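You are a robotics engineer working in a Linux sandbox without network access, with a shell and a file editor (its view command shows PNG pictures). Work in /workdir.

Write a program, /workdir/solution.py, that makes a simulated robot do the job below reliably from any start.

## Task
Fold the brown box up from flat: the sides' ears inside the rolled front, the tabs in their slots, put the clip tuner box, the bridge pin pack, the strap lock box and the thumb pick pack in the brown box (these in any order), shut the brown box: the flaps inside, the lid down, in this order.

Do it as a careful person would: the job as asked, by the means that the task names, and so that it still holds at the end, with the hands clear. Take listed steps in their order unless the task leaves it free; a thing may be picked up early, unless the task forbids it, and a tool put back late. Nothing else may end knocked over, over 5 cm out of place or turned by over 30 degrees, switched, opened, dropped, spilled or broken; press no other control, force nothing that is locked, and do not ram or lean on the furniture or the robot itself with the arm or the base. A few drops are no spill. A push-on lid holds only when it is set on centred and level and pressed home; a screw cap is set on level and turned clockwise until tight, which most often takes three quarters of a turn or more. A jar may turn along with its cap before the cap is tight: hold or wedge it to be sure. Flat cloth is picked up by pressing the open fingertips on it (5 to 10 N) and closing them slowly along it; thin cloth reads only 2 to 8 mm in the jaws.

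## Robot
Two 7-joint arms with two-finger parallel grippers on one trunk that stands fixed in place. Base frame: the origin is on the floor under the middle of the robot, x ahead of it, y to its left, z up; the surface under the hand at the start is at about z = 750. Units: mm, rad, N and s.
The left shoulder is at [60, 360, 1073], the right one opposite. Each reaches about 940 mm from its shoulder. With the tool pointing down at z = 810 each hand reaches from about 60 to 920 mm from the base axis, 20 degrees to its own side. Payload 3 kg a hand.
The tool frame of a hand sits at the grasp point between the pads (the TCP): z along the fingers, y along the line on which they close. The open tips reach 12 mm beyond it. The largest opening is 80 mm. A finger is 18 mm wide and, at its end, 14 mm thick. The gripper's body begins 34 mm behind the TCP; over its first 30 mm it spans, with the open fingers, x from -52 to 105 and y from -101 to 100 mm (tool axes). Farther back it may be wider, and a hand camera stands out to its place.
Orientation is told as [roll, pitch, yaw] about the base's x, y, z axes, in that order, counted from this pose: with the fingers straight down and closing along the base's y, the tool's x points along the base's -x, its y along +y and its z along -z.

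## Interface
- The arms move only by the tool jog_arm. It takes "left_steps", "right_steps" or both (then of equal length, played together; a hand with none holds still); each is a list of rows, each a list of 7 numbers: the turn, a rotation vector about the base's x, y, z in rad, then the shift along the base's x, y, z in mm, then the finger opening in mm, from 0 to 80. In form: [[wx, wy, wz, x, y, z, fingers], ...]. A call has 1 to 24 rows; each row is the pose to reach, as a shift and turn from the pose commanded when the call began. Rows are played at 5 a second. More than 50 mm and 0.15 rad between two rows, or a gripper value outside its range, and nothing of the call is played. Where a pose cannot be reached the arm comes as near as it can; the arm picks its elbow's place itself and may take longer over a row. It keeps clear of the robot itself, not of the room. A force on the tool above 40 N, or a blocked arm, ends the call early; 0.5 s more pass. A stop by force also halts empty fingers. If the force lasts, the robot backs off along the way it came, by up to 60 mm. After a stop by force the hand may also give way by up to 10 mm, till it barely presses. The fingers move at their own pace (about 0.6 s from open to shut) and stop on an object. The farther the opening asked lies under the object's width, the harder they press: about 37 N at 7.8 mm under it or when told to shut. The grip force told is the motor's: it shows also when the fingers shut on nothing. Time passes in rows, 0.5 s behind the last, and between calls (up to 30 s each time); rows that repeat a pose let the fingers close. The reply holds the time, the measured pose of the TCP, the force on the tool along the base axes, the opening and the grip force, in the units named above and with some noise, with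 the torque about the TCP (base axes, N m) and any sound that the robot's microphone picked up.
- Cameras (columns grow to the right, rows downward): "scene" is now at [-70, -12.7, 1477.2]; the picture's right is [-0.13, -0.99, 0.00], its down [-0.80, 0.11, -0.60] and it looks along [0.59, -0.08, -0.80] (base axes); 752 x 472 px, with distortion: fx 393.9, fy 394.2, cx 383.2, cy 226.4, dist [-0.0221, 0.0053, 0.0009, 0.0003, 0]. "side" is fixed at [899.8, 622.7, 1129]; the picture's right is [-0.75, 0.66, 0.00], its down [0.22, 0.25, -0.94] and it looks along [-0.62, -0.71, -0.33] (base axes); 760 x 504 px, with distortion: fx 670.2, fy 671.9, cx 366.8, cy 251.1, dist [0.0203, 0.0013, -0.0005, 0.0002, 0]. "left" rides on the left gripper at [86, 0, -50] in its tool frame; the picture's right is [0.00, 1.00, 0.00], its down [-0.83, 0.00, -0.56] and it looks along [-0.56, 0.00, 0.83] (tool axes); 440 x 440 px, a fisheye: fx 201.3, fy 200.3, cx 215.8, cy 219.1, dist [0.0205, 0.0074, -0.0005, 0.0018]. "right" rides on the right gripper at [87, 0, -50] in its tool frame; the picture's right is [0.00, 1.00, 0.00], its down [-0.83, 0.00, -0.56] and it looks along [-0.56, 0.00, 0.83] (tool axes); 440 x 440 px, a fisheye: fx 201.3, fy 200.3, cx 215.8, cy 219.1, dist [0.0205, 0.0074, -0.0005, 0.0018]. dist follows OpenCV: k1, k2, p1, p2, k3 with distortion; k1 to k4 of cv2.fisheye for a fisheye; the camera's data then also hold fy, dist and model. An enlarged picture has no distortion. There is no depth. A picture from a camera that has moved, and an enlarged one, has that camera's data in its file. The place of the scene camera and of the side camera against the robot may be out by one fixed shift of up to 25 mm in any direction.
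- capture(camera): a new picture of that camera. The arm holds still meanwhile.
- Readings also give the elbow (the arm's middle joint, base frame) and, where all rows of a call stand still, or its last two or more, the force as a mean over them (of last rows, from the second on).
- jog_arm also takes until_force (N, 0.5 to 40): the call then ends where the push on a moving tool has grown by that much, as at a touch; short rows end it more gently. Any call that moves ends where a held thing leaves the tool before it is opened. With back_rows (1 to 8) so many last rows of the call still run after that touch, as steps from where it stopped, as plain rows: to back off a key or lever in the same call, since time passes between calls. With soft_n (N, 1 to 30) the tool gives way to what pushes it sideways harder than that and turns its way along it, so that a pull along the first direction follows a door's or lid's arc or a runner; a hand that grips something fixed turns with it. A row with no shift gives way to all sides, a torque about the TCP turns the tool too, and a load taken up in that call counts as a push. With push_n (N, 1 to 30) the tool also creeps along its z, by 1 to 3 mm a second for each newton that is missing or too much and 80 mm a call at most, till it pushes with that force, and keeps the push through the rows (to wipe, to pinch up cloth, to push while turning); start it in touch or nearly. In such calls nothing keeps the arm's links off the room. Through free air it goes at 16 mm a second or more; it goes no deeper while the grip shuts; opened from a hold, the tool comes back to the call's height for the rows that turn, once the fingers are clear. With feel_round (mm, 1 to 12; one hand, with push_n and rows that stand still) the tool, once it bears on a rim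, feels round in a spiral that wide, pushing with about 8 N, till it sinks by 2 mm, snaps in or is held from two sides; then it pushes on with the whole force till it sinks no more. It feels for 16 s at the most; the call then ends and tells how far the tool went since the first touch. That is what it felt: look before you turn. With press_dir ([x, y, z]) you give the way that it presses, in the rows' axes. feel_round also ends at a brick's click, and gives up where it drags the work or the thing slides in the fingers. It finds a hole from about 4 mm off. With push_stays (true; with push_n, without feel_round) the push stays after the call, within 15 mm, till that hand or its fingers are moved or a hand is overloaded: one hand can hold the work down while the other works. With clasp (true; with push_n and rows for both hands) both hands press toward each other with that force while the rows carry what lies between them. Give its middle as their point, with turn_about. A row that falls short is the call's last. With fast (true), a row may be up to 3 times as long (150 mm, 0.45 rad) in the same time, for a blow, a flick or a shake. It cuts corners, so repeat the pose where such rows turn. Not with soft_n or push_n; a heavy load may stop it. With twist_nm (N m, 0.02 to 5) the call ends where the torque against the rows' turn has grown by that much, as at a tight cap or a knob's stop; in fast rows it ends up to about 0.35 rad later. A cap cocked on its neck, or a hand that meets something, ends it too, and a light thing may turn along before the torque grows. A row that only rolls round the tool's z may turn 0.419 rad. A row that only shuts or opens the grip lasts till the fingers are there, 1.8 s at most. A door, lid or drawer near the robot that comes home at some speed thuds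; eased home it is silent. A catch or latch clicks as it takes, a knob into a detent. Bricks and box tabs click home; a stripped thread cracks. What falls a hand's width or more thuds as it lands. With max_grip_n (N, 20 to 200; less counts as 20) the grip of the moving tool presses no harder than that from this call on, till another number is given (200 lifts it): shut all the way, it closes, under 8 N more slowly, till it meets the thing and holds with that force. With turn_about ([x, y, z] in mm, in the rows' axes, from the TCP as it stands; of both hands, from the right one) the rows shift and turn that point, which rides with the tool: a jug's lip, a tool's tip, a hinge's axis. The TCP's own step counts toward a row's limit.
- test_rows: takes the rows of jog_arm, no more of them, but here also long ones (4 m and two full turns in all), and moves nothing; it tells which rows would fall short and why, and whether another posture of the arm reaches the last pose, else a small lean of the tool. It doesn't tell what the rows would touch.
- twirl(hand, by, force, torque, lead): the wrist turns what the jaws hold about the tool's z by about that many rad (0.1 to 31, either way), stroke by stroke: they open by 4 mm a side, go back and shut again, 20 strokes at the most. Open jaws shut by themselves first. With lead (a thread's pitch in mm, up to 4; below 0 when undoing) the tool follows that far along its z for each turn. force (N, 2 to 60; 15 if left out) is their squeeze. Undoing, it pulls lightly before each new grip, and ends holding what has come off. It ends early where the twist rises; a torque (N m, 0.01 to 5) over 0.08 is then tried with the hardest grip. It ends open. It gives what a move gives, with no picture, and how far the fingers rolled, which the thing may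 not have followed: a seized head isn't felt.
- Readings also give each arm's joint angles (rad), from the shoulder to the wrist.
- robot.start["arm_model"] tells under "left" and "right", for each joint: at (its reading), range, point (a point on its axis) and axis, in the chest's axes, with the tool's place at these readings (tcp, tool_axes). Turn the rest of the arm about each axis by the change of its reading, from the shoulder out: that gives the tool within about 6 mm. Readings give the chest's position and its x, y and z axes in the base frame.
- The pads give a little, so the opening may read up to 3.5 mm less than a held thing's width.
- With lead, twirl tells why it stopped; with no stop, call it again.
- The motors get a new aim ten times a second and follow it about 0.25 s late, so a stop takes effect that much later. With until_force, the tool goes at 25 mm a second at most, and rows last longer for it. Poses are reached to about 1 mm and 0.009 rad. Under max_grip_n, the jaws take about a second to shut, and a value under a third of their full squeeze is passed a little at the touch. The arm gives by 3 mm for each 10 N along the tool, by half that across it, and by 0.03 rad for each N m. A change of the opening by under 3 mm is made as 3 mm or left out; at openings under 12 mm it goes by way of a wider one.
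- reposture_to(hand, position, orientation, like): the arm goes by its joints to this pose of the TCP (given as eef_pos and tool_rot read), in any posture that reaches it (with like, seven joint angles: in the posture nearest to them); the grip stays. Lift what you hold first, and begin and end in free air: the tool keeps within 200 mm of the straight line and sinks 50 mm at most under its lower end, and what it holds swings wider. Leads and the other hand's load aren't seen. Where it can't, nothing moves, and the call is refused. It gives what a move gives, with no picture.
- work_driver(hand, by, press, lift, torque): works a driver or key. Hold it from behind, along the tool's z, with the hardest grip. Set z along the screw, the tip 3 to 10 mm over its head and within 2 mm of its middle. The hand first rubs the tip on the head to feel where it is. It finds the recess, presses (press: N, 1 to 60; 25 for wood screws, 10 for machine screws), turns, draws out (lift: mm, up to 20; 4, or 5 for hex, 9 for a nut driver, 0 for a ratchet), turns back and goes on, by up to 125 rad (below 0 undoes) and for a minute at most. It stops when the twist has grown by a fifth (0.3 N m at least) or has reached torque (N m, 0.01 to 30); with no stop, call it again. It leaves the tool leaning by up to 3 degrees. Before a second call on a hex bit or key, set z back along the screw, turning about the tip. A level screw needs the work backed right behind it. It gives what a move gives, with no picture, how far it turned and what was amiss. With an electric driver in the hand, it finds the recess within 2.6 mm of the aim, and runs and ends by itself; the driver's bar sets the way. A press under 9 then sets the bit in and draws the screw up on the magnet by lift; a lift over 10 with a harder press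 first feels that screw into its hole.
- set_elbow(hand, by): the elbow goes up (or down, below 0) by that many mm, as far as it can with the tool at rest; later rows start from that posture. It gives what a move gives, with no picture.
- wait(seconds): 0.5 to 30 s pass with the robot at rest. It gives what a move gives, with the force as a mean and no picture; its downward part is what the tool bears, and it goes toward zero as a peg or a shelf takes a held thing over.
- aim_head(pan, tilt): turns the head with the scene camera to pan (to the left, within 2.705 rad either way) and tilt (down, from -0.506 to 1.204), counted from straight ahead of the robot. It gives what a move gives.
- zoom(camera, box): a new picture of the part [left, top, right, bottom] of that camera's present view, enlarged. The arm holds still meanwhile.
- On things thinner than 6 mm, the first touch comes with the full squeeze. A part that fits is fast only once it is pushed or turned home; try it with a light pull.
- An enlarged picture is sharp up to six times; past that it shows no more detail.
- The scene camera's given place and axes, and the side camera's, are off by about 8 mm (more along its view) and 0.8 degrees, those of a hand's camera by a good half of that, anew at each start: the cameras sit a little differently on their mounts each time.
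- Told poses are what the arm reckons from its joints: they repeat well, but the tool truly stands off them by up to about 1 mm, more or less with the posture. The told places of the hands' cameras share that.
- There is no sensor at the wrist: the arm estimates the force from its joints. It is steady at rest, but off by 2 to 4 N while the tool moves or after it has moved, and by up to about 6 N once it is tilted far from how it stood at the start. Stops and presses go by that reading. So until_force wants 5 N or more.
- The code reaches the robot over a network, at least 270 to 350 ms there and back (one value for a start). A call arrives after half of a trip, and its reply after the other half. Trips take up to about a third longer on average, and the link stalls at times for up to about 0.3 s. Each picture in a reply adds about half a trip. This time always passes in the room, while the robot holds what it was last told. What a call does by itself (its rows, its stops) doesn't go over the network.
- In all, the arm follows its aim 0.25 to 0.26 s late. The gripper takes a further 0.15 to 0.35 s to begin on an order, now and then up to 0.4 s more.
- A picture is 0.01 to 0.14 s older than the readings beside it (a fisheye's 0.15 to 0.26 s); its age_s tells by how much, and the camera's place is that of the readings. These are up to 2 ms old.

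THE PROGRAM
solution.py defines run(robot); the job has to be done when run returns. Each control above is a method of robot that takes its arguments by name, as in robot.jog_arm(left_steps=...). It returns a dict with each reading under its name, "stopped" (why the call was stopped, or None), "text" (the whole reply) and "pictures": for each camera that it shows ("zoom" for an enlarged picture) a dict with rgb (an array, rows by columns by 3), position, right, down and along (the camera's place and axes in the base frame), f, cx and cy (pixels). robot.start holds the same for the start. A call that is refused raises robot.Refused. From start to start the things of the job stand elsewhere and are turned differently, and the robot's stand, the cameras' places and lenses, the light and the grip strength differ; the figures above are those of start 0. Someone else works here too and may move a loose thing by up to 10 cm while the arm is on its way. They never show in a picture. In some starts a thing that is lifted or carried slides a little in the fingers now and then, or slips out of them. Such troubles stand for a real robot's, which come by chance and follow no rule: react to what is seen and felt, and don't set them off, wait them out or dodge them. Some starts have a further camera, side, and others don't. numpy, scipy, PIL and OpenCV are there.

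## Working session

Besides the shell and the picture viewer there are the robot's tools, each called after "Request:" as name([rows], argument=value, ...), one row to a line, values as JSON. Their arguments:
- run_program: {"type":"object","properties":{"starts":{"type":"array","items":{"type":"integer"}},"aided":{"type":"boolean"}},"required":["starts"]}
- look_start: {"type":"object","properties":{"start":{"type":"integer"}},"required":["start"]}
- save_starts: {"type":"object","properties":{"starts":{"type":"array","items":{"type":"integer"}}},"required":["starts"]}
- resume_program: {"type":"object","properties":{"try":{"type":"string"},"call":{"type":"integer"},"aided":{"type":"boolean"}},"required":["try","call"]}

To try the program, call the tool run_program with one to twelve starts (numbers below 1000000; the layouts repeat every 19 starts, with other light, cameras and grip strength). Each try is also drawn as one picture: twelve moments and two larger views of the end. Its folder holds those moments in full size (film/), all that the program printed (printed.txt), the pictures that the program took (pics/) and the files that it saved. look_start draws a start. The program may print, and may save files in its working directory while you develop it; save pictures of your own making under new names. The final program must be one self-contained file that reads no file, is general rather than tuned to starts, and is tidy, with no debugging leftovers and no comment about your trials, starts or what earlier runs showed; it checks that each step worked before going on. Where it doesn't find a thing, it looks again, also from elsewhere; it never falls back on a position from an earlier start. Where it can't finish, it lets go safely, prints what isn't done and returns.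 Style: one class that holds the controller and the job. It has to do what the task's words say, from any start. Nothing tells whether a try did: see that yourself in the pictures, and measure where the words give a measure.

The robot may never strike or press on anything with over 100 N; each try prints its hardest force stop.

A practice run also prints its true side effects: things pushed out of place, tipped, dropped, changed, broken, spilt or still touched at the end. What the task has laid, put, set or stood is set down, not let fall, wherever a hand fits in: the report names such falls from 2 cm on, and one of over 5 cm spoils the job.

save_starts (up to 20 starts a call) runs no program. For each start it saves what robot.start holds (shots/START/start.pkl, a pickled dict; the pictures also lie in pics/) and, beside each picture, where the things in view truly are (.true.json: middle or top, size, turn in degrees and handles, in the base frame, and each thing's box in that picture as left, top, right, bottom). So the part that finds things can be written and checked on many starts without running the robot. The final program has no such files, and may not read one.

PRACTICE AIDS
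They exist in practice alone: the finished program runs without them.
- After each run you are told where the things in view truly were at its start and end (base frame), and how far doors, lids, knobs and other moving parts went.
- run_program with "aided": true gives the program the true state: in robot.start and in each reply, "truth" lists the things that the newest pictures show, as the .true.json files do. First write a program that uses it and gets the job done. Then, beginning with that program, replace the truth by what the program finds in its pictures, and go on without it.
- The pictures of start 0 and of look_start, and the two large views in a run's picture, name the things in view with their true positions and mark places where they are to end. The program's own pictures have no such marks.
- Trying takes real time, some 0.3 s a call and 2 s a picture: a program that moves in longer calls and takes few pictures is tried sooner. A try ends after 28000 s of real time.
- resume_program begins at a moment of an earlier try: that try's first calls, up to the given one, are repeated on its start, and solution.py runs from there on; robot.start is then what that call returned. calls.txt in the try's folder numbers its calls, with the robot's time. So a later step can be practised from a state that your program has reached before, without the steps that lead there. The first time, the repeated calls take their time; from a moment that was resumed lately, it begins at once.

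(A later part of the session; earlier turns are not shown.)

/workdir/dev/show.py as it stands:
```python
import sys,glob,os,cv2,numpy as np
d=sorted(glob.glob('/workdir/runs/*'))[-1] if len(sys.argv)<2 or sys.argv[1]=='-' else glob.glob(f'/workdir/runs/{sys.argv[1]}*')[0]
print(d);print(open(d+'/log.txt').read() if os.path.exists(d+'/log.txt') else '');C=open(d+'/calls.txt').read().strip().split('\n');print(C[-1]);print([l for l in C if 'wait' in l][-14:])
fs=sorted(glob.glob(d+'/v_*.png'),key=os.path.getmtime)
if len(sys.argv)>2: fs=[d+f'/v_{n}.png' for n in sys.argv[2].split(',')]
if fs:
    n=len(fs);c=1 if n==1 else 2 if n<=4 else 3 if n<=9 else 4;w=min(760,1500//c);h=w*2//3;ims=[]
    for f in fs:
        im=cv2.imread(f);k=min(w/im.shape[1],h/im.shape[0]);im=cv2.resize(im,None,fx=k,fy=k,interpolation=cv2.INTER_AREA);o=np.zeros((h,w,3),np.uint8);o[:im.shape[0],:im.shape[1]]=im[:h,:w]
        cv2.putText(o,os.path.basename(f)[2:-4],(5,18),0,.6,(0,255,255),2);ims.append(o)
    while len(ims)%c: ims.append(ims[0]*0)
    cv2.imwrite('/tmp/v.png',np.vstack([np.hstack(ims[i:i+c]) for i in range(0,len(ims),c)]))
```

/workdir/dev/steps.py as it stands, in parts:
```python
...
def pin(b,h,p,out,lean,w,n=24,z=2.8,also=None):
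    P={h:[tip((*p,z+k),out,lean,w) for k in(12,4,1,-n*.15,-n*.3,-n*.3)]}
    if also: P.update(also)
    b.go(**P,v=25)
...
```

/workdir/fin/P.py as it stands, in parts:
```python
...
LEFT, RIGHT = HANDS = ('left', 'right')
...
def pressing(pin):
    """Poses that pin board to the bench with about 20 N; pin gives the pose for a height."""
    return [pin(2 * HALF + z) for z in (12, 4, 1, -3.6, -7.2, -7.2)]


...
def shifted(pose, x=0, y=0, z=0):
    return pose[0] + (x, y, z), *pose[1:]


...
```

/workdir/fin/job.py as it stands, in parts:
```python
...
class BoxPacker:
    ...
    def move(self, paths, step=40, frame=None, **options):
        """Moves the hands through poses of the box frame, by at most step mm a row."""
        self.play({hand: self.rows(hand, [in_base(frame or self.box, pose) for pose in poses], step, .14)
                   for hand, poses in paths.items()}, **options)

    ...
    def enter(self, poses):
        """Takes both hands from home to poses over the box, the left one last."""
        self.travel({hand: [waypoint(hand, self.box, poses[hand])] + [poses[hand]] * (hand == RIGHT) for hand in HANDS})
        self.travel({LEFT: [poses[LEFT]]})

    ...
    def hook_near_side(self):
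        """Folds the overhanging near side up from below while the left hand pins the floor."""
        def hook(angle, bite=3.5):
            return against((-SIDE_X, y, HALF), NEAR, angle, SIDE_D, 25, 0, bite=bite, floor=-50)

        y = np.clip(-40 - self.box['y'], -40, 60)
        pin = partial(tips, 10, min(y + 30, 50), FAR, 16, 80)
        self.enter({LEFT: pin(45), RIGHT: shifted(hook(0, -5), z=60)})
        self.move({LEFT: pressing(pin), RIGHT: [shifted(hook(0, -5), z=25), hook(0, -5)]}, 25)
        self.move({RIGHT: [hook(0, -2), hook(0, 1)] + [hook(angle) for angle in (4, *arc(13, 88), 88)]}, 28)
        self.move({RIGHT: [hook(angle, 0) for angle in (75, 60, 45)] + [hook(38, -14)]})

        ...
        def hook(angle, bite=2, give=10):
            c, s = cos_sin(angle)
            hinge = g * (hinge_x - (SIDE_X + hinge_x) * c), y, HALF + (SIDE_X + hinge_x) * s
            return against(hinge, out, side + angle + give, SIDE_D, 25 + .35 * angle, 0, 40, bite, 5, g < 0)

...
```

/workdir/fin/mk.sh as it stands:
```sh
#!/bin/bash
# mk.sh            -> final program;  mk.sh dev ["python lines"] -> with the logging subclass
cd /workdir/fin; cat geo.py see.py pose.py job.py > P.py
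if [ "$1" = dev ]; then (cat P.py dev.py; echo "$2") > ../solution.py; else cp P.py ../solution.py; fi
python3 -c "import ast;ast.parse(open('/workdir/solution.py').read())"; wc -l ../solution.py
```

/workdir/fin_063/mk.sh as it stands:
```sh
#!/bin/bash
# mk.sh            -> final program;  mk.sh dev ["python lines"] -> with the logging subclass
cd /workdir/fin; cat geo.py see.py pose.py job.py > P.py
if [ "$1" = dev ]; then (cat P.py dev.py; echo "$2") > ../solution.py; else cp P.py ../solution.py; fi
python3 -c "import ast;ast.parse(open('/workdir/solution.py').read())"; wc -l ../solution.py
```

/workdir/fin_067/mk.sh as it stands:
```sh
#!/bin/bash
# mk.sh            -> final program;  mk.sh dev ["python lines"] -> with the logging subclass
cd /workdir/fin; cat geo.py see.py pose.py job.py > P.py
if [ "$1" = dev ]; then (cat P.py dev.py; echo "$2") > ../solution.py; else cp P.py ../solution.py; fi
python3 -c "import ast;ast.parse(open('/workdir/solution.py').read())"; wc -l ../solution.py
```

```bash
cd /workdir/fin && python3 show.py 071 6 10 16 -t 14 | cut -c1-220; grep -n "def hook_near_side" -A 16 ../fin_067/job.py; grep -n "^def against" -A 18 ../fin_067/pose.py; grep -n "def overhangs" -A 5 ../fin_067/job.py
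```

```text
== 071_start6
 19.0 at(132,-21,25.5) err(0.1,0.6,-0.3) q0.93 F2,2
  edge 315.8 0.2 work(464,-31) 4
MARK #11 survey
  park ctb from(-173,-187,72) to(-168,-209,-26) lean0
  spot ctb True 130 0.83 at(-175,-188,72) err(1.1,-0.6,0.5) 
 55.5 at(132,-22,25.5) moved(-0,-0,0.0) err(-0.2,0.6,-0.3) q0.93 F2,3
  contacts (-131.8, 120) (133.3, -70)
 75.9 at(91,-29,0.4) moved(1,2,0.4) err(-0.2,0.7,0.5) q0.83 F3,5 #36 bring the blank to the
 96.8 at(91,-29,0.2) moved(-0,0,-0.2) err(0.6,1.2,0.4) ns=-3 q0.80 F29,18
 117.5 at(90,-29,0.1) moved(-0,-0,-0.1) err(0.2,1.0,0.3) ns=-4 q0.82 F32,17
 138.4 at(91,-29,0.0) moved(0,-0,-0.1) err(0.6,0.7,0.2) ns=-4 q0.82 F32,16
  shot 1 end fr=0 to=-0 in=-0 li=-0 fl=0 fs=1 fw=0 ffe=0 nw=-0 nfe=1 [-1. -1.  3.] 0.0
END 146.4 26
== 071_start10
  contacts (-131.8, 120) (133.3, -70)
 130.3 at(96,-82,1.0) moved(2,-0,1.0) err(1.7,-0.7,0.4) q0.98 F5,2 #60 bring the blank to the
 151.6 at(96,-82,0.6) moved(0,-0,-0.4) err(1.8,-0.8,-0.0) ns=6 q0.91 F36,25
 172.7 at(96,-82,0.5) moved(-0,-0,-0.2) err(2.6,-0.8,0.8) ns=7 q0.89 F35,24
  ! 184.5 hook_near_side:1045 stopped in row 6 (left hand): the force on the tool passed its limit at 40 N (the readings
     l[14 49 20] w79.2 F[-1 -2  2] q[-0.3  1.1  1.1  2.2 -1.1  0.9 -1.6] r[-127   42    7] w0.0 F[-3  1  4] q[-0.  -1.3  2.1  2.7  1.7  0.7  0.5]
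  TROUBLE stopped in row 6 (left hand): the force on the tool passed its limit at 40 N (th
     l[14 49 20] w79.2 F[-1 -2  2] q[-0.3  1.1  1.1  2.2 -1.1  0.9 -1.6] r[-127   42    7] w0.0 F[-3  1  4] q[-0.  -1.3  2.1  2.7  1.7  0.7  0.5]
  shot 1 trouble fr=-0 ba=0 li=0 fs=2 ffe=0 fbe=1 ns=-20 nw=0 nfe=1 nbe=1 [-7. -0.  5.] -1.0
  ! 186.4 let_go:787 right hand out of reach, approached as far as the arm can: row 2 (row 2: the arm would meet the robot's body; short by 4.0 mm and 0.0 rad)
     l[14 49 19] w79.6 F[ 0 -1 -1] q[-0.3  1.1  1.1  2.2 -1.1  0.9 -1.6] r[-143   42    6] w0.0 F[ 0  2 -1] q[-0.  -1.3  2.1  2.7  1.7  0.7  0.5]
 194.5 at(91,-82,0.1) moved(-6,-0,-0.4) err(2.0,-0.4,0.4) ns=3 q0.84 F34,21
  shot 2 end fr=-0 to=-0 in=-0 li=0 fl=0 fs=1 fw=1 ffe=0 nfe=1 [-2.  0.  4.] 0.0
END 202.6 38
== 071_start16
  ! 82.3 go_home:762 left hand out of reach, approached as far as the arm can: row 3 (row 3: the arm is stretched; short by 20.0 mm and 0.07 rad)
     l[177 166 130] w55.6 F[-2 -2 -1] q[ 0.2  1.3  0.8  0.6 -0.8  1.3  0.1] r[  40 -279  192] w80.0 F[ 0  1 -1] q[-1.  -0.8  1.3  2.6  1.   1.1 -1.4]
 87.1 at(139,-3,9.2) moved(-0,0,-0.0) err(-0.1,0.4,-0.3) q0.96 F7,3
  contacts (71.3, 336) (80.8, -162)
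 104.9 at(92,29,0.1) moved(2,3,0.1) err(0.4,0.8,0.6) q0.95 F5,4
  park ctb from(-29,-283,122) to(188,-217,90) lean0
  spot ctb True 130 0.85 at(-28,-285,122) err(-0.4,-0.8,1.0) 
 131.3 at(92,30,0.1) moved(-0,0,-0.1) err(0.2,0.9,0.6) q0.97 F3,3
 145.1 at(93,-29,0.0) moved(1,1,-0.0) err(-0.0,0.8,0.5) q0.95 F7,4 #68 bring the blank to the
 166.1 at(93,-30,-0.0) moved(1,0,-0.1) err(0.5,1.1,0.5) ns=-0 q0.93 F28,21
 185.4 at(94,-30,-0.1) moved(0,0,-0.0) err(0.7,1.3,0.4) ns=0 q0.93 F26,21
 207.7 at(94,-30,-0.1) moved(0,0,-0.1) err(0.1,0.8,0.4) ns=-0 q0.93 F31,22
  shot 1 end fr=0 to=-0 in=0 li=-0 fl=0 fw=1 ffe=0 nw=-0 nfe=1 [-0. -1.  3.] 0.0
END 216.1 40
381:    def hook_near_side(self):
382-        """Folds the overhanging near side up from below while the left hand pins the floor."""
383-        def hook(angle, bite=3.5):
384-            return against((-SIDE_X, y, HALF), NEAR, angle, SIDE_D, 25, 0, bite=bite, floor=-50)
385-
386-        y = np.clip(-40 - self.box['y'], -40, 60)
387-        pin = partial(tips, 10, min(y + 30, 50), FAR, 16, 80)
388-        self.enter(pin(45), shifted(hook(0, -10), z=60))
389-        self.move({LEFT: pressing(pin), RIGHT: [shifted(hook(0, -10), z=25), hook(0, -10)]}, 25)
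390-        self.move({RIGHT: [hook(0, -3), hook(0, 1)] + [hook(angle) for angle in (4, *arc(13, 88), 88)]}, 28)
391-        self.move({RIGHT: [hook(angle, 0) for angle in (75, 60, 45)] + [hook(38, -14)]})
392-
393-    def tilt(self, g, hinge_x, pin_y, opening, lean, top, y):
394-        """Starts a crease: pins a far (g = 1) or near panel and tilts the blank up by its other side."""
395-        def hook(angle, bite=2, give=10):
396-            c, s = cos_sin(angle)
397-            hinge = g * (hinge_x - (SIDE_X + hinge_x) * c), y, HALF + (SIDE_X + hinge_x) * s
38:def against(hinge, out, angle, depth, lean, opening, overlap=14, bite=3.5, floor=1.5, flip=False):
39-    """The pose with the fingers' sides on the outer face of a panel that rises at an angle.
40-
41-    The tips reach past the panel's edge by overlap, press in by bite and stay above floor.
42-    With flip, the camera is on the panel's side of the hand.
43-    """
44-    outward, (c, s), (cl, sl) = vec(*cos_sin(out), 0), cos_sin(angle), cos_sin(lean)
45-    along, normal = c * outward + s * UP, s * outward - c * UP
46-    finger, across = sl * outward + cl * UP, cl * outward - sl * UP
47-    if angle < 90 - lean:
48-        point = hinge + depth * along + HALF * normal - overlap * finger - bite * outward / cl
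49-    else:
50-        point = hinge + (depth - overlap) * along + (HALF - bite + max(0, -15 * across @ normal)) * normal
51-    point = point + finger * max(0, floor - (point + 16 * across)[2]) / cl
52-    return at(point, tool(out if flip else out + 180, lean, out), (8.8 if flip else -8.8, 0, 12), opening)
53-
54-
55-def shifted(pose, x=0, y=0, z=0):
56-    return pose[0] + (x, y, z), *pose[1:]
296:    def overhangs(self):
297-        x, _, yaw = place_in(self.edge, self.box)
298-        return -12 < x - HOOKING_X < 6 and abs(yaw) < 2.5 and abs(place_in(self.box, self.work)[1]) < 42
299-
300-    def shift(self):
301-        """How far the blank has to be pushed lengthwise before it is slid to the edge."""
```

```bash
cd /workdir/fin && python3 show.py 071 2 16 -g 'park|spot|TROUB|!|l\[|contacts|edge' | cut -c1-200 | head -60; ls ../runs/071_start2/*.jpg
```

```text
== 071_start2
  edge 314.2 -0.0 work(465,-61) 4
  park bpp from(-84,405,48) to(-90,412,-74) lean0
  spot bpp True 130 0.86 at(-85,407,136) err(0.1,1.0,-1.0) 
  park tpp from(-202,294,-21) to(-205,379,16) lean0
  spot tpp True 130 0.85 at(-200,295,67) err(2.0,-1.0,-2.0) 
  TROUBLE the thumb pick pack is not between the fingers
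     l[-200  295   19] w0.0 F[-1  0  2] q[-1.3  1.   1.2  2.7 -1.7  0.9  0.6] r[  40 -280  192] w80.1 F[ 0  0 -1] q[-1.1 -0.7  1.2  2.7  0.8  0.9 -1.9]
  park slb from(144,-158,108) to(153,-204,16) lean0
  spot slb True 130 0.78 at(143,-158,108) err(-1.7,2.5,-0.5) 
  park tpp from(-179,223,-33) to(-205,379,16) lean0
  spot tpp True 130 0.86 at(-179,223,54) err(1.8,-1.5,-0.5) 
  contacts (120.7, 235) (80.8, -162)
== 071_start16
  edge 270.4 -44.5 work(485,-35) 4
  park bpp from(56,394,55) to(-20,431,35) lean-8
  spot bpp True 130 0.82 at(55,395,146) err(1.4,1.3,1.0) 
  park tpp from(143,310,10) to(154,129,9) lean-16
  spot tpp True 130 0.80 at(143,310,101) err(0.4,-0.0,2.0) 
  ! 82.3 go_home:762 left hand out of reach, approached as far as the arm can: row 3 (row 3: the arm is stretched; short by 20.0 mm and 0.07 rad)
     l[177 166 130] w55.6 F[-2 -2 -1] q[ 0.2  1.3  0.8  0.6 -0.8  1.3  0.1] r[  40 -279  192] w80.0 F[ 0  1 -1] q[-1.  -0.8  1.3  2.6  1.   1.1 -1.4]
  contacts (71.3, 336) (80.8, -162)
  park ctb from(-29,-283,122) to(188,-217,90) lean0
  spot ctb True 130 0.85 at(-28,-285,122) err(-0.4,-0.8,1.0) 
../runs/071_start2/v_01trouble.jpg
../runs/071_start2/v_02end.jpg
```

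```bash
cd /workdir/fin && python3 - <<'E'
s=open('job.py').read()
s=s.replace("""        self.enter({LEFT: pin(45), RIGHT: shifted(hook(0, -5), z=60)})
        self.move({LEFT: pressing(pin), RIGHT: [shifted(hook(0, -5), z=25), hook(0, -5)]}, 25)
""","""        self.enter({LEFT: pin(45), RIGHT: shifted(hook(0, -11), z=60)})
        self.move({LEFT: pressing(pin), RIGHT: [shifted(hook(0, -11), z=z) for z in (30, 12, 8)] + [hook(0, -5)]}, 25)
""")
open('job.py','w').write(s)
E
./mk.sh dev
```

```text
1557 ../solution.py
```

Request:
run_program(starts=[2,5,6,10,16,17], aided=true)

```text
start 2: the program ran to its end; ended at 732 s after 352 calls; force stops 0; side effects: none; picture: runs/072_start2/film.png
truly, at the start (base frame, mm): brown box middle [486.0, -74.0, 751.0], turned -16.0 degrees; clip tuner box middle [390.0, -339.0, 759.0], turned -106.0 degrees; brown box inside top [486.0, -72.0, 753.0], turned -16.0 degrees; bridge pin pack middle [518.0, 341.0, 758.0], turned -59.0 degrees; strap lock box middle [580.0, -267.0, 759.0], turned -88.0 degrees; thumb pick pack middle [374.0, 267.0, 758.0], turned -127.0 degrees; brown box right front ear middle [543.0, -213.0, 751.0], turned to -0.0 degrees (shut 90.0, open 0.0); brown box wall top middle [445.0, -213.0, 751.0], turned to -0.0 degrees (shut 90.0, open 0.0); brown box inner wall middle [437.0, -240.0, 751.0], turned to -0.0 degrees (shut 90.0, open 0.0); brown box front wall middle [453.0, -186.0, 751.0], turned to -0.0 degrees (shut 90.0, open 0.0); brown box right side middle [576.0, -100.0, 751.0], turned to 0.0 degrees (shut 90.0, open 0.0); brown box lid middle [550.0, 145.0, 751.0], turned to -0.0 degrees (shut 90.0, open 0.0); brown box left lid wing middle [470.0, 172.0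, 751.0], turned to 0.0 degrees (shut 90.0, open 0.0); brown box left front ear middle [363.0, -160.0, 752.0], turned to -0.0 degrees (shut 90.0, open 0.0); microfibre cloth middle [737.0, -252.0, 753.0], its own corners [[602.0, -140.0, 753.0], [623.0, -378.0, 754.0], [864.0, -359.0, 753.0], [843.0, -121.0, 753.0]], 100% lying open; brown box lid flap middle [580.0, 248.0, 751.0], turned to 0.0 degrees (shut 90.0, open 0.0)
truly, at the end (base frame, mm): brown box middle [458.0, -72.0, 751.0], turned 0.0 degrees; clip tuner box middle [435.0, -103.0, 762.0], turned -179.0 degrees; brown box inside top [458.0, -70.0, 753.0], turned 0.0 degrees; bridge pin pack middle [492.0, -99.0, 761.0], turned -90.0 degrees; strap lock box middle [480.0, -31.0, 762.0], turned 180.0 degrees; thumb pick pack middle [423.0, -35.0, 761.0], turned -90.0 degrees; brown box wall top middle [458.0, -161.0, 802.0], turned to 86.7 degrees (shut 90.0, open 0.0); brown box right front ear middle [498.0, -161.0, 777.0], turned to 89.6 degrees (shut 90.0, open 0.0); brown box front wall middle [458.0, -164.0, 777.0], turned to 89.4 degrees (shut 90.0, open 0.0); brown box lid flap middle [458.0, -153.0, 780.0], turned to 89.3 degrees (shut 90.0, open 0.0); brown box inner wall middle [458.0, -157.0, 777.0], turned to 92.4 degrees (shut 90.0, open 0.0); brown box left front ear middle [418.0, -161.0, 777.0], turned to 89.6 degrees (shut 90.0, open 0.0); cross screwdriver middle [628.0, 271.0, 765.0], turned -115.0 degrees; brown box lid middle [458.0, -67.0, 801.0], turned to 90.8 degrees (shut 90.0, open 0.0); brown box right lid wing middle [523.0, -70.0, 781.0], turned to 87.9 degrees (shut 90.0, open 0.0); brown box right side middle [527.0, -72.0, 777.0], turned to 89.6 degrees (shut 90.0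, open 0.0)
truly, parts that move: brown box right front ear turns from 90 (shut) to 0 (open) degrees: -0 at the start, -53.1 to 90.1 on the way, 89.6 at the end; brown box wall top turns from 90 (shut) to 0 (open) degrees: -0 at the start, -0 to 97.3 on the way, 86.7 at the end; brown box inner wall turns from 90 (shut) to 0 (open) degrees: -0 at the start, -0 to 104.2 on the way, 92.4 at the end; brown box front wall turns from 90 (shut) to 0 (open) degrees: -0 at the start, -0.1 to 90.6 on the way, 89.4 at the end; brown box right side turns from 90 (shut) to 0 (open) degrees: 0 at the start, 0 to 153.8 on the way, 89.6 at the end; brown box lid turns from 90 (shut) to 0 (open) degrees: -0 at the start, -3.3 to 90.8 on the way, 90.8 at the end; brown box left lid wing turns from 90 (shut) to 0 (open) degrees: 0 at the start, -0.1 to 158.7 on the way, 87.8 at the end; brown box left front ear turns from 90 (shut) to 0 (open) degrees: -0 at the start, -54.7 to 154 on the way, 89.6 at the end

start 5: the program ran to its end; ended at 808 s after 387 calls; force stops 1, the hardest at 40 N; side effects: none; picture: runs/072_start5/film.png
truly, at the start (base frame, mm): brown box middle [330.0, 4.0, 751.0], turned -17.0 degrees; clip tuner box middle [317.0, -297.0, 759.0], turned -78.0 degrees; brown box inside top [330.0, 6.0, 753.0], turned -17.0 degrees; bridge pin pack middle [290.0, 462.0, 758.0], turned -162.0 degrees; strap lock box middle [409.0, -273.0, 759.0], turned -159.0 degrees; thumb pick pack middle [458.0, 434.0, 758.0], turned -90.0 degrees; microfibre cloth middle [637.0, -202.0, 753.0], its own corners [[502.0, -90.0, 753.0], [523.0, -328.0, 754.0], [764.0, -309.0, 753.0], [743.0, -71.0, 753.0]], 100% lying open; brown box lid flap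 middle [425.0, 325.0, 751.0], turned to 0.0 degrees (shut 90.0, open 0.0); marker pen middle [535.0, 40.0, 759.0], turned -99.0 degrees; cross screwdriver middle [545.0, 320.0, 765.0], turned -97.0 degrees; brown box lid middle [395.0, 223.0, 751.0], turned to 0.0 degrees (shut 90.0, open 0.0); brown box right lid wing middle [476.0, 202.0, 751.0], turned to 0.0 degrees (shut 90.0, open 0.0); felt oiling block middle [612.0, 80.0, 763.0], turned 18.0 degrees; brown box right side middle [420.0, -23.0, 751.0], turned to -0.0 degrees (shut 90.0, open 0.0); brown box left lid wing middle [315.0, 250.0, 751.0], turned to 0.0 degrees (shut 90.0, open 0.0); brown box right front ear middle [386.0, -135.0, 751.0], turned to -0.0 degrees (shut 90.0, open 0.0)
truly, at the end (base frame, mm): brown box middle [411.0, -51.0, 751.0], turned 1.0 degrees; clip tuner box middle [388.0, -82.0, 762.0], turned 180.0 degrees; brown box inside top [411.0, -49.0, 753.0], turned 1.0 degrees; bridge pin pack middle [448.0, -75.0, 761.0], turned -90.0 degrees; strap lock box middle [434.0, -7.0, 762.0], turned 180.0 degrees; thumb pick pack middle [380.0, -13.0, 761.0], turned -90.0 degrees; brown box wall top middle [412.0, -140.0, 802.0], turned to 88.1 degrees (shut 90.0, open 0.0); brown box right front ear middle [452.0, -139.0, 777.0], turned to 89.6 degrees (shut 90.0, open 0.0); brown box front wall middle [413.0, -143.0, 777.0], turned to 89.4 degrees (shut 90.0, open 0.0); brown box inner wall middle [412.0, -136.0, 777.0], turned to 91.1 degrees (shut 90.0, open 0.0); brown box lid flap middle [412.0, -131.0, 778.0], turned to 86.2 degrees (shut 90.0, open 0.0); cross screwdriver middle [545.0, 320.0, 765.0], turned -97.0 degrees; brown box left front ear middle [373.0, -140.0,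 776.0], turned to 89.6 degrees (shut 90.0, open 0.0); brown box lid middle [411.0, -44.0, 800.0], turned to 93.5 degrees (shut 90.0, open 0.0); largest hex key middle [627.0, 330.0, 765.0], turned to -0.0 degrees (shut 0.0, open 180.0); second hex key middle [633.0, 336.0, 765.0], turned to -0.0 degrees (shut 0.0, open 180.0)
truly, parts that move: brown box lid flap turns from 90 (shut) to 0 (open) degrees: 0 at the start, 0 to 107.4 on the way, 86.2 at the end; brown box lid turns from 90 (shut) to 0 (open) degrees: 0 at the start, -3.4 to 93.5 on the way, 93.5 at the end; brown box right lid wing turns from 90 (shut) to 0 (open) degrees: 0 at the start, -0.1 to 160.8 on the way, 87.9 at the end; brown box right side turns from 90 (shut) to 0 (open) degrees: -0 at the start, -0 to 155.4 on the way, 90 at the end; brown box left lid wing turns from 90 (shut) to 0 (open) degrees: 0 at the start, -0.1 to 158.9 on the way, 88.1 at the end; brown box right front ear turns from 90 (shut) to 0 (open) degrees: -0 at the start, -60 to 90.7 on the way, 89.6 at the end; brown box front wall turns from 90 (shut) to 0 (open) degrees: -0 at the start, -0.1 to 90.6 on the way, 89.4 at the end; brown box wall top turns from 90 (shut) to 0 (open) degrees: -0 at the start, -0 to 97.6 on the way, 88.1 at the end
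Trouble while trying to clear the way: the strap lock box has moved
Trouble while trying to swing the lid over: stopped in row 2 (right hand): the force on the tool passed its limit at 40 N (the readings are from after the stop); the commanded pose is now the measured one

start 6: the program ran to its end; ended at 638 s after 313 calls; force stops 1, the hardest at 60 N; side effects: none; picture: runs/072_start6/film.png
truly, at the start (base frame, mm): brown box middle [448.0, -22.0, 751.0], turned 26.0 degrees; clip tuner box middle [370.0, -266.0, 759.0], turned -83.0 degrees; brown box inside top [447.0, -20.0, 753.0], turned 26.0 degrees; bridge pin pack middle [451.0, 413.0, 758.0], turned -79.0 degrees; strap lock box middle [536.0, -332.0, 759.0], turned -94.0 degrees; thumb pick pack middle [565.0, 379.0, 758.0], turned 85.0 degrees; brown box inner wall middle [523.0, -178.0, 751.0], turned to 0.0 degrees (shut 90.0, open 0.0); cross screwdriver middle [645.0, 270.0, 765.0], turned -97.0 degrees; brown box wall top middle [511.0, -152.0, 751.0], turned to -0.0 degrees (shut 90.0, open 0.0); brown box right lid wing middle [423.0, 224.0, 751.0], turned to 0.0 degrees (shut 90.0, open 0.0); brown box front wall middle [499.0, -127.0, 751.0], turned to -0.0 degrees (shut 90.0, open 0.0); brown box left front ear middle [414.0, -168.0, 751.0], turned to -0.0 degrees (shut 90.0, open 0.0); brown box right back ear middle [482.0, 124.0, 751.0], turned to 0.0 degrees (shut 90.0, open 0.0); brown box right front ear middle [584.0, -87.0, 751.0], turned to -0.0 degrees (shut 90.0, open 0.0); largest hex key middle [726.0, 281.0, 765.0], turned to -0.0 degrees (shut 0.0, open 180.0); second hex key middle [732.0, 286.0, 765.0], turned to -0.0 degrees (shut 0.0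, open 180.0)
truly, at the end (base frame, mm): brown box middle [461.0, -65.0, 751.0], turned 1.0 degrees; clip tuner box middle [439.0, -98.0, 762.0], turned -180.0 degrees; brown box inside top [461.0, -63.0, 753.0], turned 1.0 degrees; bridge pin pack middle [498.0, -91.0, 761.0], turned -89.0 degrees; strap lock box middle [484.0, -23.0, 762.0], turned -180.0 degrees; thumb pick pack middle [430.0, -28.0, 761.0], turned 91.0 degrees; brown box wall top middle [462.0, -154.0, 802.0], turned to 86.3 degrees (shut 90.0, open 0.0); brown box lid flap middle [457.0, 197.0, 896.0], turned to 61.1 degrees (shut 90.0, open 0.0); brown box right front ear middle [502.0, -153.0, 777.0], turned to 89.6 degrees (shut 90.0, open 0.0); brown box front wall middle [462.0, -157.0, 777.0], turned to 89.4 degrees (shut 90.0, open 0.0); brown box inner wall middle [462.0, -150.0, 777.0], turned to 92.9 degrees (shut 90.0, open 0.0); brown box left front ear middle [422.0, -154.0, 777.0], turned to 89.6 degrees (shut 90.0, open 0.0); brown box right side middle [530.0, -64.0, 777.0], turned to 89.0 degrees (shut 90.0, open 0.0); cross screwdriver middle [645.0, 270.0, 765.0], turned -97.0 degrees; brown box right lid wing middle [524.0, 129.0, 833.0], turned to 85.6 degrees (shut 90.0, open 0.0); brown box left side middle [391.0, -66.0, 777.0], turned to 89.0 degrees (shut 90.0, open 0.0)
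truly, parts that move: brown box inner wall turns from 90 (shut) to 0 (open) degrees: 0 at the start, 0 to 108.7 on the way, 92.9 at the end; brown box wall top turns from 90 (shut) to 0 (open) degrees: -0 at the start, -0 to 97.3 on the way, 86.3 at the end; brown box right lid wing turns from 90 (shut) to 0 (open) degrees: 0 at the start, -0.1 to 160.6 on the way, 85.6 at the end; brown box front wall turns from 90 (shut) to 0 (open) degrees: -0 at the start, -0.1 to 90.5 on the way, 89.4 at the end; brown box left front ear turns from 90 (shut) to 0 (open) degrees: -0 at the start, -58.6 to 154.4 on the way, 89.6 at the end; brown box right back ear turns from 90 (shut) to 0 (open) degrees: 0 at the start, -56.4 to 90.7 on the way, 89.9 at the end; brown box right front ear turns from 90 (shut) to 0 (open) degrees: -0 at the start, -59.2 to 90 on the way, 89.6 at the end; largest hex key turns from 0 (shut) to 180 (open) degrees: -0 at the start, -0 to -0 on the way, -0 at the end
Trouble while trying to swing the lid over: stopped in row 14 (left hand): the force on the tool passed its limit at 60 N (the readings are from after the stop); the commanded pose is now the measured one
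Not done: shutting the box (the box was not found).

start 10: the program ran to its end; ended at 823 s after 405 calls; force stops 4, the hardest at 55 N; side effects: none; picture: runs/072_start10/film.png
truly, at the start (base frame, mm): brown box middle [371.0, -71.0, 751.0], turned 18.0 degrees; clip tuner box middle [270.0, -312.0, 759.0], turned -87.0 degrees; brown box inside top [370.0, -70.0, 753.0], turned 18.0 degrees; bridge pin pack middle [370.0, 397.0, 758.0], turned -150.0 degrees; strap lock box middle [412.0, -322.0, 759.0], turned -11.0 degrees; thumb pick pack middle [420.0, 295.0, 758.0], turned -64.0 degrees; largest hex key middle [627.0, 280.0, 765.0], turned to -0.0 degrees (shut 0.0, open 180.0); second hex key middle [633.0, 286.0, 765.0], turned to -0.0 degrees (shut 0.0, open 180.0); third hex key middle [637.0, 292.0, 765.0], turned to -0.0 degrees (shut 0.0, open 180.0); smallest hex key middle [641.0, 297.0, 765.0], turned to -0.0 degrees (shut 0.0, open 180.0); folding hex key set middle [635.0, 280.0, 761.0], turned -78.0 degrees; cross screwdriver middle [545.0, 270.0, 765.0], turned -97.0 degrees; felt polishing block middle [630.0, 120.0, 763.0], turned -18.0 degrees; felt oiling block middle [612.0, 30.0, 763.0], turned 18.0 degrees; pencil middle [740.0, 375.0, 754.0], turned -40.0 degrees; microfibre cloth middle [637.0, -252.0, 753.0], its own corners [[502.0, -140.0, 753.0], [523.0, -378.0, 754.0], [764.0, -359.0, 753.0], [743.0, -121.0, 753.0]], 100% lying open
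truly, at the end (base frame, mm): brown box middle [426.0, -142.0, 751.0], turned 8.0 degrees; clip tuner box middle [406.0, -174.0, 762.0], turned -173.0 degrees; brown box inside top [426.0, -141.0, 753.0], turned 8.0 degrees; bridge pin pack middle [466.0, -163.0, 761.0], turned -82.0 degrees; strap lock box middle [444.0, -95.0, 762.0], turned 7.0 degrees; thumb pick pack middle [389.0, -110.0, 761.0], turned -82.0 degrees; brown box lid flap middle [391.0, 103.0, 913.0], turned to 61.7 degrees (shut 90.0, open 0.0); brown box wall top middle [439.0, -230.0, 802.0], turned to 86.7 degrees (shut 90.0, open 0.0); brown box front wall middle [439.0, -233.0, 777.0], turned to 89.4 degrees (shut 90.0, open 0.0); brown box right front ear middle [478.0, -224.0, 777.0], turned to 89.6 degrees (shut 90.0, open 0.0); brown box inner wall middle [438.0, -226.0, 777.0], turned to 92.5 degrees (shut 90.0, open 0.0); cross screwdriver middle [545.0, 270.0, 765.0], turned -97.0 degrees; brown box left front ear middle [399.0, -236.0, 777.0], turned to 89.6 degrees (shut 90.0, open 0.0); brown box right lid wing middle [465.0, 50.0, 845.0], turned to 87.5 degrees (shut 90.0, open 0.0); brown box lid middle [398.0, 53.0, 829.0], turned to 33.5 degrees (shut 90.0, open 0.0); largest hex key middle [627.0, 280.0, 765.0], turned to -0.0 degrees (shut 0.0, open 180.0)
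truly, parts that move: largest hex key turns from 0 (shut) to 180 (open) degrees: -0 at the start, -0 to -0 on the way, -0 at the end; second hex key turns from 0 (shut) to 180 (open) degrees: -0 at the start, -0 to -0 on the way, -0 at the end; third hex key turns from 0 (shut) to 180 (open) degrees: -0 at the start, -0 to -0 on the way, -0 at the end; smallest hex key turns from 0 (shut) to 180 (open) degrees: -0 at the start, -0 to -0 on the way, -0 at the end; brown box wall top turns from 90 (shut) to 0 (open) degrees: -0 at the start, -0 to 98 on the way, 86.7 at the end; brown box front wall turns from 90 (shut) to 0 (open) degrees: -0 at the start, -0.1 to 90.6 on the way, 89.4 at the end; brown box right lid wing turns from 90 (shut) to 0 (open) degrees: 0 at the start, -0.1 to 160.8 on the way, 87.5 at the end; brown box inner wall turns from 90 (shut) to 0 (open) degrees: 0 at the start, 0 to 109.6 on the way, 92.5 at the end
Trouble while trying to swing the lid over: stopped in row 14 (left hand): the force on the tool passed its limit at 48 N (the readings are from after the stop); the commanded pose is now the measured one
Trouble while trying to swing the lid over: stopped in row 12 (left hand): the force on the tool passed its limit at 51 N (the readings are from after the stop); the commanded pose is now the measured one
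Trouble while trying to swing the lid over: stopped in row 12 (left hand): the force on the tool passed its limit at 54 N (the readings are from after the stop); the commanded pose is now the measured one
Trouble while trying to swing the lid over: stopped in row 12 (left hand): the force on the tool passed its limit at 55 N (the readings are from after the stop); the commanded pose is now the measured one
Not done: shutting the box (could not swing the lid over).

start 16: the program ran to its end; ended at 522 s after 252 calls; force stops 0; side effects: none; picture: runs/072_start16/film.png
truly, at the start (base frame, mm): brown box middle [571.0, -3.0, 751.0], turned -35.0 degrees; clip tuner box middle [318.0, -154.0, 759.0], turned -103.0 degrees; brown box inside top [572.0, -2.0, 753.0], turned -35.0 degrees; bridge pin pack middle [843.0, 287.0, 758.0], turned 110.0 degrees; strap lock box middle [451.0, -298.0, 759.0], turned -110.0 degrees; thumb pick pack middle [867.0, 168.0, 758.0], turned -116.0 degrees; brown box right front ear middle [580.0, -153.0, 751.0], turned to -0.0 degrees (shut 90.0, open 0.0); brown box inner wall middle [471.0, -145.0, 751.0], turned to 0.0 degrees (shut 90.0, open 0.0); brown box wall top middle [487.0, -122.0, 751.0], turned to -0.0 degrees (shut 90.0, open 0.0); brown box front wall middle [504.0, -99.0, 751.0], turned to -0.0 degrees (shut 90.0, open 0.0); brown box left back ear middle [561.0, 146.0, 751.0], turned to 0.0 degrees (shut 90.0, open 0.0); microfibre cloth middle [626.0, -345.0, 753.0], its own corners [[610.0, -171.0, 753.0], [456.0, -354.0, 754.0], [640.0, -511.0, 753.0], [793.0, -328.0, 753.0]], 100% lying open; brown box left lid wing middle [636.0, 234.0, 751.0], turned to 0.0 degrees (shut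 90.0, open 0.0); brown box back wall middle [638.0, 92.0, 751.0], turned to -0.0 degrees (shut 90.0, open 0.0); brown box left side middle [494.0, 51.0, 751.0], turned to -0.0 degrees (shut 90.0, open 0.0); brown box lid middle [703.0, 183.0, 751.0], turned to 0.0 degrees (shut 90.0, open 0.0)
truly, at the end (base frame, mm): brown box middle [551.0, -93.0, 752.0], turned -42.0 degrees; clip tuner box middle [546.0, -325.0, 764.0], turned 136.0 degrees; brown box inside top [552.0, -92.0, 753.0], turned -42.0 degrees; bridge pin pack middle [920.0, 230.0, 758.0], turned 104.0 degrees; strap lock box middle [423.0, -316.0, 759.0], turned 135.0 degrees; thumb pick pack middle [796.0, 254.0, 758.0], turned -98.0 degrees; brown box right lid wing middle [755.0, 35.0, 771.0], turned to 86.8 degrees (shut 90.0, open 0.0); brown box inner wall middle [435.0, -221.0, 752.0], turned to 0.1 degrees (shut 90.0, open 0.0); brown box lid middle [704.0, 76.0, 752.0], turned to -1.3 degrees (shut 90.0, open 0.0); brown box wall top middle [454.0, -201.0, 752.0], turned to -0.0 degrees (shut 90.0, open 0.0); brown box right front ear middle [538.0, -240.0, 766.0], turned to -1.3 degrees (shut 90.0, open 0.0); brown box right back ear middle [695.0, -67.0, 767.0], turned to 1.0 degrees (shut 90.0, open 0.0); brown box left lid wing middle [658.0, 123.0, 771.0], turned to 86.0 degrees (shut 90.0, open 0.0); brown box front wall middle [473.0, -180.0, 752.0], turned to -0.0 degrees (shut 90.0, open 0.0); brown box left front ear middle [412.0, -126.0, 774.0], turned to -0.0 degrees (shut 90.0, open 0.0); brown box back wall middle [629.0, -7.0, 752.0], turned to 1.0 degrees (shut 90.0, open 0.0)
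truly, parts that move: brown box right front ear turns from 90 (shut) to 0 (open) degrees: -0 at the start, -2.1 to 0.2 on the way, -1.3 at the end; brown box inner wall turns from 90 (shut) to 0 (open) degrees: 0 at the start, 0 to 0.1 on the way, 0.1 at the end; brown box wall top turns from 90 (shut) to 0 (open) degrees: -0 at the start, -0 to -0 on the way, -0 at the end; brown box front wall turns from 90 (shut) to 0 (open) degrees: -0 at the start, -0 to 1.8 on the way, -0 at the end; brown box left back ear turns from 90 (shut) to 0 (open) degrees: 0 at the start, 0 to 6.7 on the way, 0.5 at the end; brown box left lid wing turns from 90 (shut) to 0 (open) degrees: 0 at the start, -0.1 to 159 on the way, 86 at the end; brown box back wall turns from 90 (shut) to 0 (open) degrees: -0 at the start, -0.2 to 17.4 on the way, 1 at the end; brown box left side turns from 90 (shut) to 0 (open) degrees: -0 at the start, -0 to 119.4 on the way, 62.3 at the end
Trouble while trying to clear the way: the bridge pin pack is not between the fingers
Trouble while trying to fold the near side and far side: out of reach
Trouble while trying to fold the near side and far side: out of reach
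Trouble while trying to fold the near side and far side: out of reach
Not done: folding the box up, packing the goods, shutting the box (could not fold the near side and far side).

start 17: the program ran to its end; ended at 766 s after 371 calls; force stops 1, the hardest at 40 N; side effects: none; picture: runs/072_start17/film.png
truly, at the start (base frame, mm): brown box middle [345.0, 21.0, 751.0], turned -21.0 degrees; clip tuner box middle [332.0, -248.0, 759.0], turned 35.0 degrees; brown box inside top [346.0, 23.0, 753.0], turned -21.0 degrees; bridge pin pack middle [295.0, 448.0, 758.0], turned -106.0 degrees; strap lock box middle [445.0, -291.0, 759.0], turned -102.0 degrees; thumb pick pack middle [387.0, 395.0, 758.0], turned -130.0 degrees; cross screwdriver middle [545.0, 320.0, 765.0], turned -97.0 degrees; brown box lid flap middle [463.0, 335.0, 751.0], turned to 0.0 degrees (shut 90.0, open 0.0); brown box lid middle [425.0, 235.0, 751.0], turned to -0.0 degrees (shut 90.0, open 0.0); largest hex key middle [626.0, 331.0, 765.0], turned to -0.0 degrees (shut 0.0, open 180.0); brown box right lid wing middle [505.0, 208.0, 751.0], turned to -0.0 degrees (shut 90.0, open 0.0); second hex key middle [632.0, 336.0, 765.0], turned to -0.0 degrees (shut 0.0, open 180.0); brown box left lid wing middle [348.0, 268.0, 751.0], turned to 0.0 degrees (shut 90.0, open 0.0); third hex key middle [637.0, 342.0, 765.0], turned to -0.0 degrees (shut 0.0, open 180.0); microfibre cloth middle [637.0, -202.0, 753.0], its own corners [[502.0, -90.0, 753.0], [523.0, -328.0, 754.0], [764.0, -309.0, 753.0], [743.0, -71.0, 753.0]], 100% lying open; smallest hex key middle [641.0, 348.0, 765.0], turned to -0.0 degrees (shut 0.0, open 180.0)
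truly, at the end (base frame, mm): brown box middle [410.0, -59.0, 751.0], turned 1.0 degrees; clip tuner box middle [389.0, -91.0, 762.0], turned 0.0 degrees; brown box inside top [410.0, -57.0, 753.0], turned 1.0 degrees; bridge pin pack middle [445.0, -86.0, 761.0], turned -93.0 degrees; strap lock box middle [435.0, -18.0, 762.0], turned -179.0 degrees; thumb pick pack middle [378.0, -23.0, 761.0], turned -92.0 degrees; brown box wall top middle [412.0, -148.0, 802.0], turned to 87.9 degrees (shut 90.0, open 0.0); brown box right front ear middle [452.0, -147.0, 777.0], turned to 89.6 degrees (shut 90.0, open 0.0); brown box front wall middle [412.0, -151.0, 777.0], turned to 89.4 degrees (shut 90.0, open 0.0); brown box inner wall middle [412.0, -144.0, 777.0], turned to 91.3 degrees (shut 90.0, open 0.0); brown box lid flap middle [412.0, -140.0, 777.0], turned to 88.2 degrees (shut 90.0, open 0.0); cross screwdriver middle [545.0, 320.0, 765.0], turned -97.0 degrees; brown box left front ear middle [372.0, -148.0, 777.0], turned to 89.6 degrees (shut 90.0, open 0.0); brown box lid middle [410.0, -54.0, 799.0], turned to 92.0 degrees (shut 90.0, open 0.0); largest hex key middle [626.0, 331.0, 765.0], turned to -0.0 degrees (shut 0.0, open 180.0); brown box right lid wing middle [476.0, -55.0, 780.0], turned to 87.9 degrees (shut 90.0, open 0.0)
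truly, parts that move: brown box lid flap turns from 90 (shut) to 0 (open) degrees: 0 at the start, -0.5 to 114.3 on the way, 88.2 at the end; brown box lid turns from 90 (shut) to 0 (open) degrees: -0 at the start, -3.4 to 92 on the way, 92 at the end; largest hex key turns from 0 (shut) to 180 (open) degrees: -0 at the start, -0 to -0 on the way, -0 at the end; brown box right lid wing turns from 90 (shut) to 0 (open) degrees: -0 at the start, -0.1 to 160.2 on the way, 87.9 at the end; second hex key turns from 0 (shut) to 180 (open) degrees: -0 at the start, -0 to -0 on the way, -0 at the end; brown box left lid wing turns from 90 (shut) to 0 (open) degrees: 0 at the start, -0.1 to 159 on the way, 87.9 at the end; third hex key turns from 0 (shut) to 180 (open) degrees: -0 at the start, -0 to -0 on the way, -0 at the end; smallest hex key turns from 0 (shut) to 180 (open) degrees: -0 at the start, -0 to -0 on the way, -0 at the end
Trouble while trying to bring the blank to the bench's edge: stopped in row 7 (left hand): the force on the tool passed its limit at 40 N (the readings are from after the stop); the commanded pose is now the measured one
```

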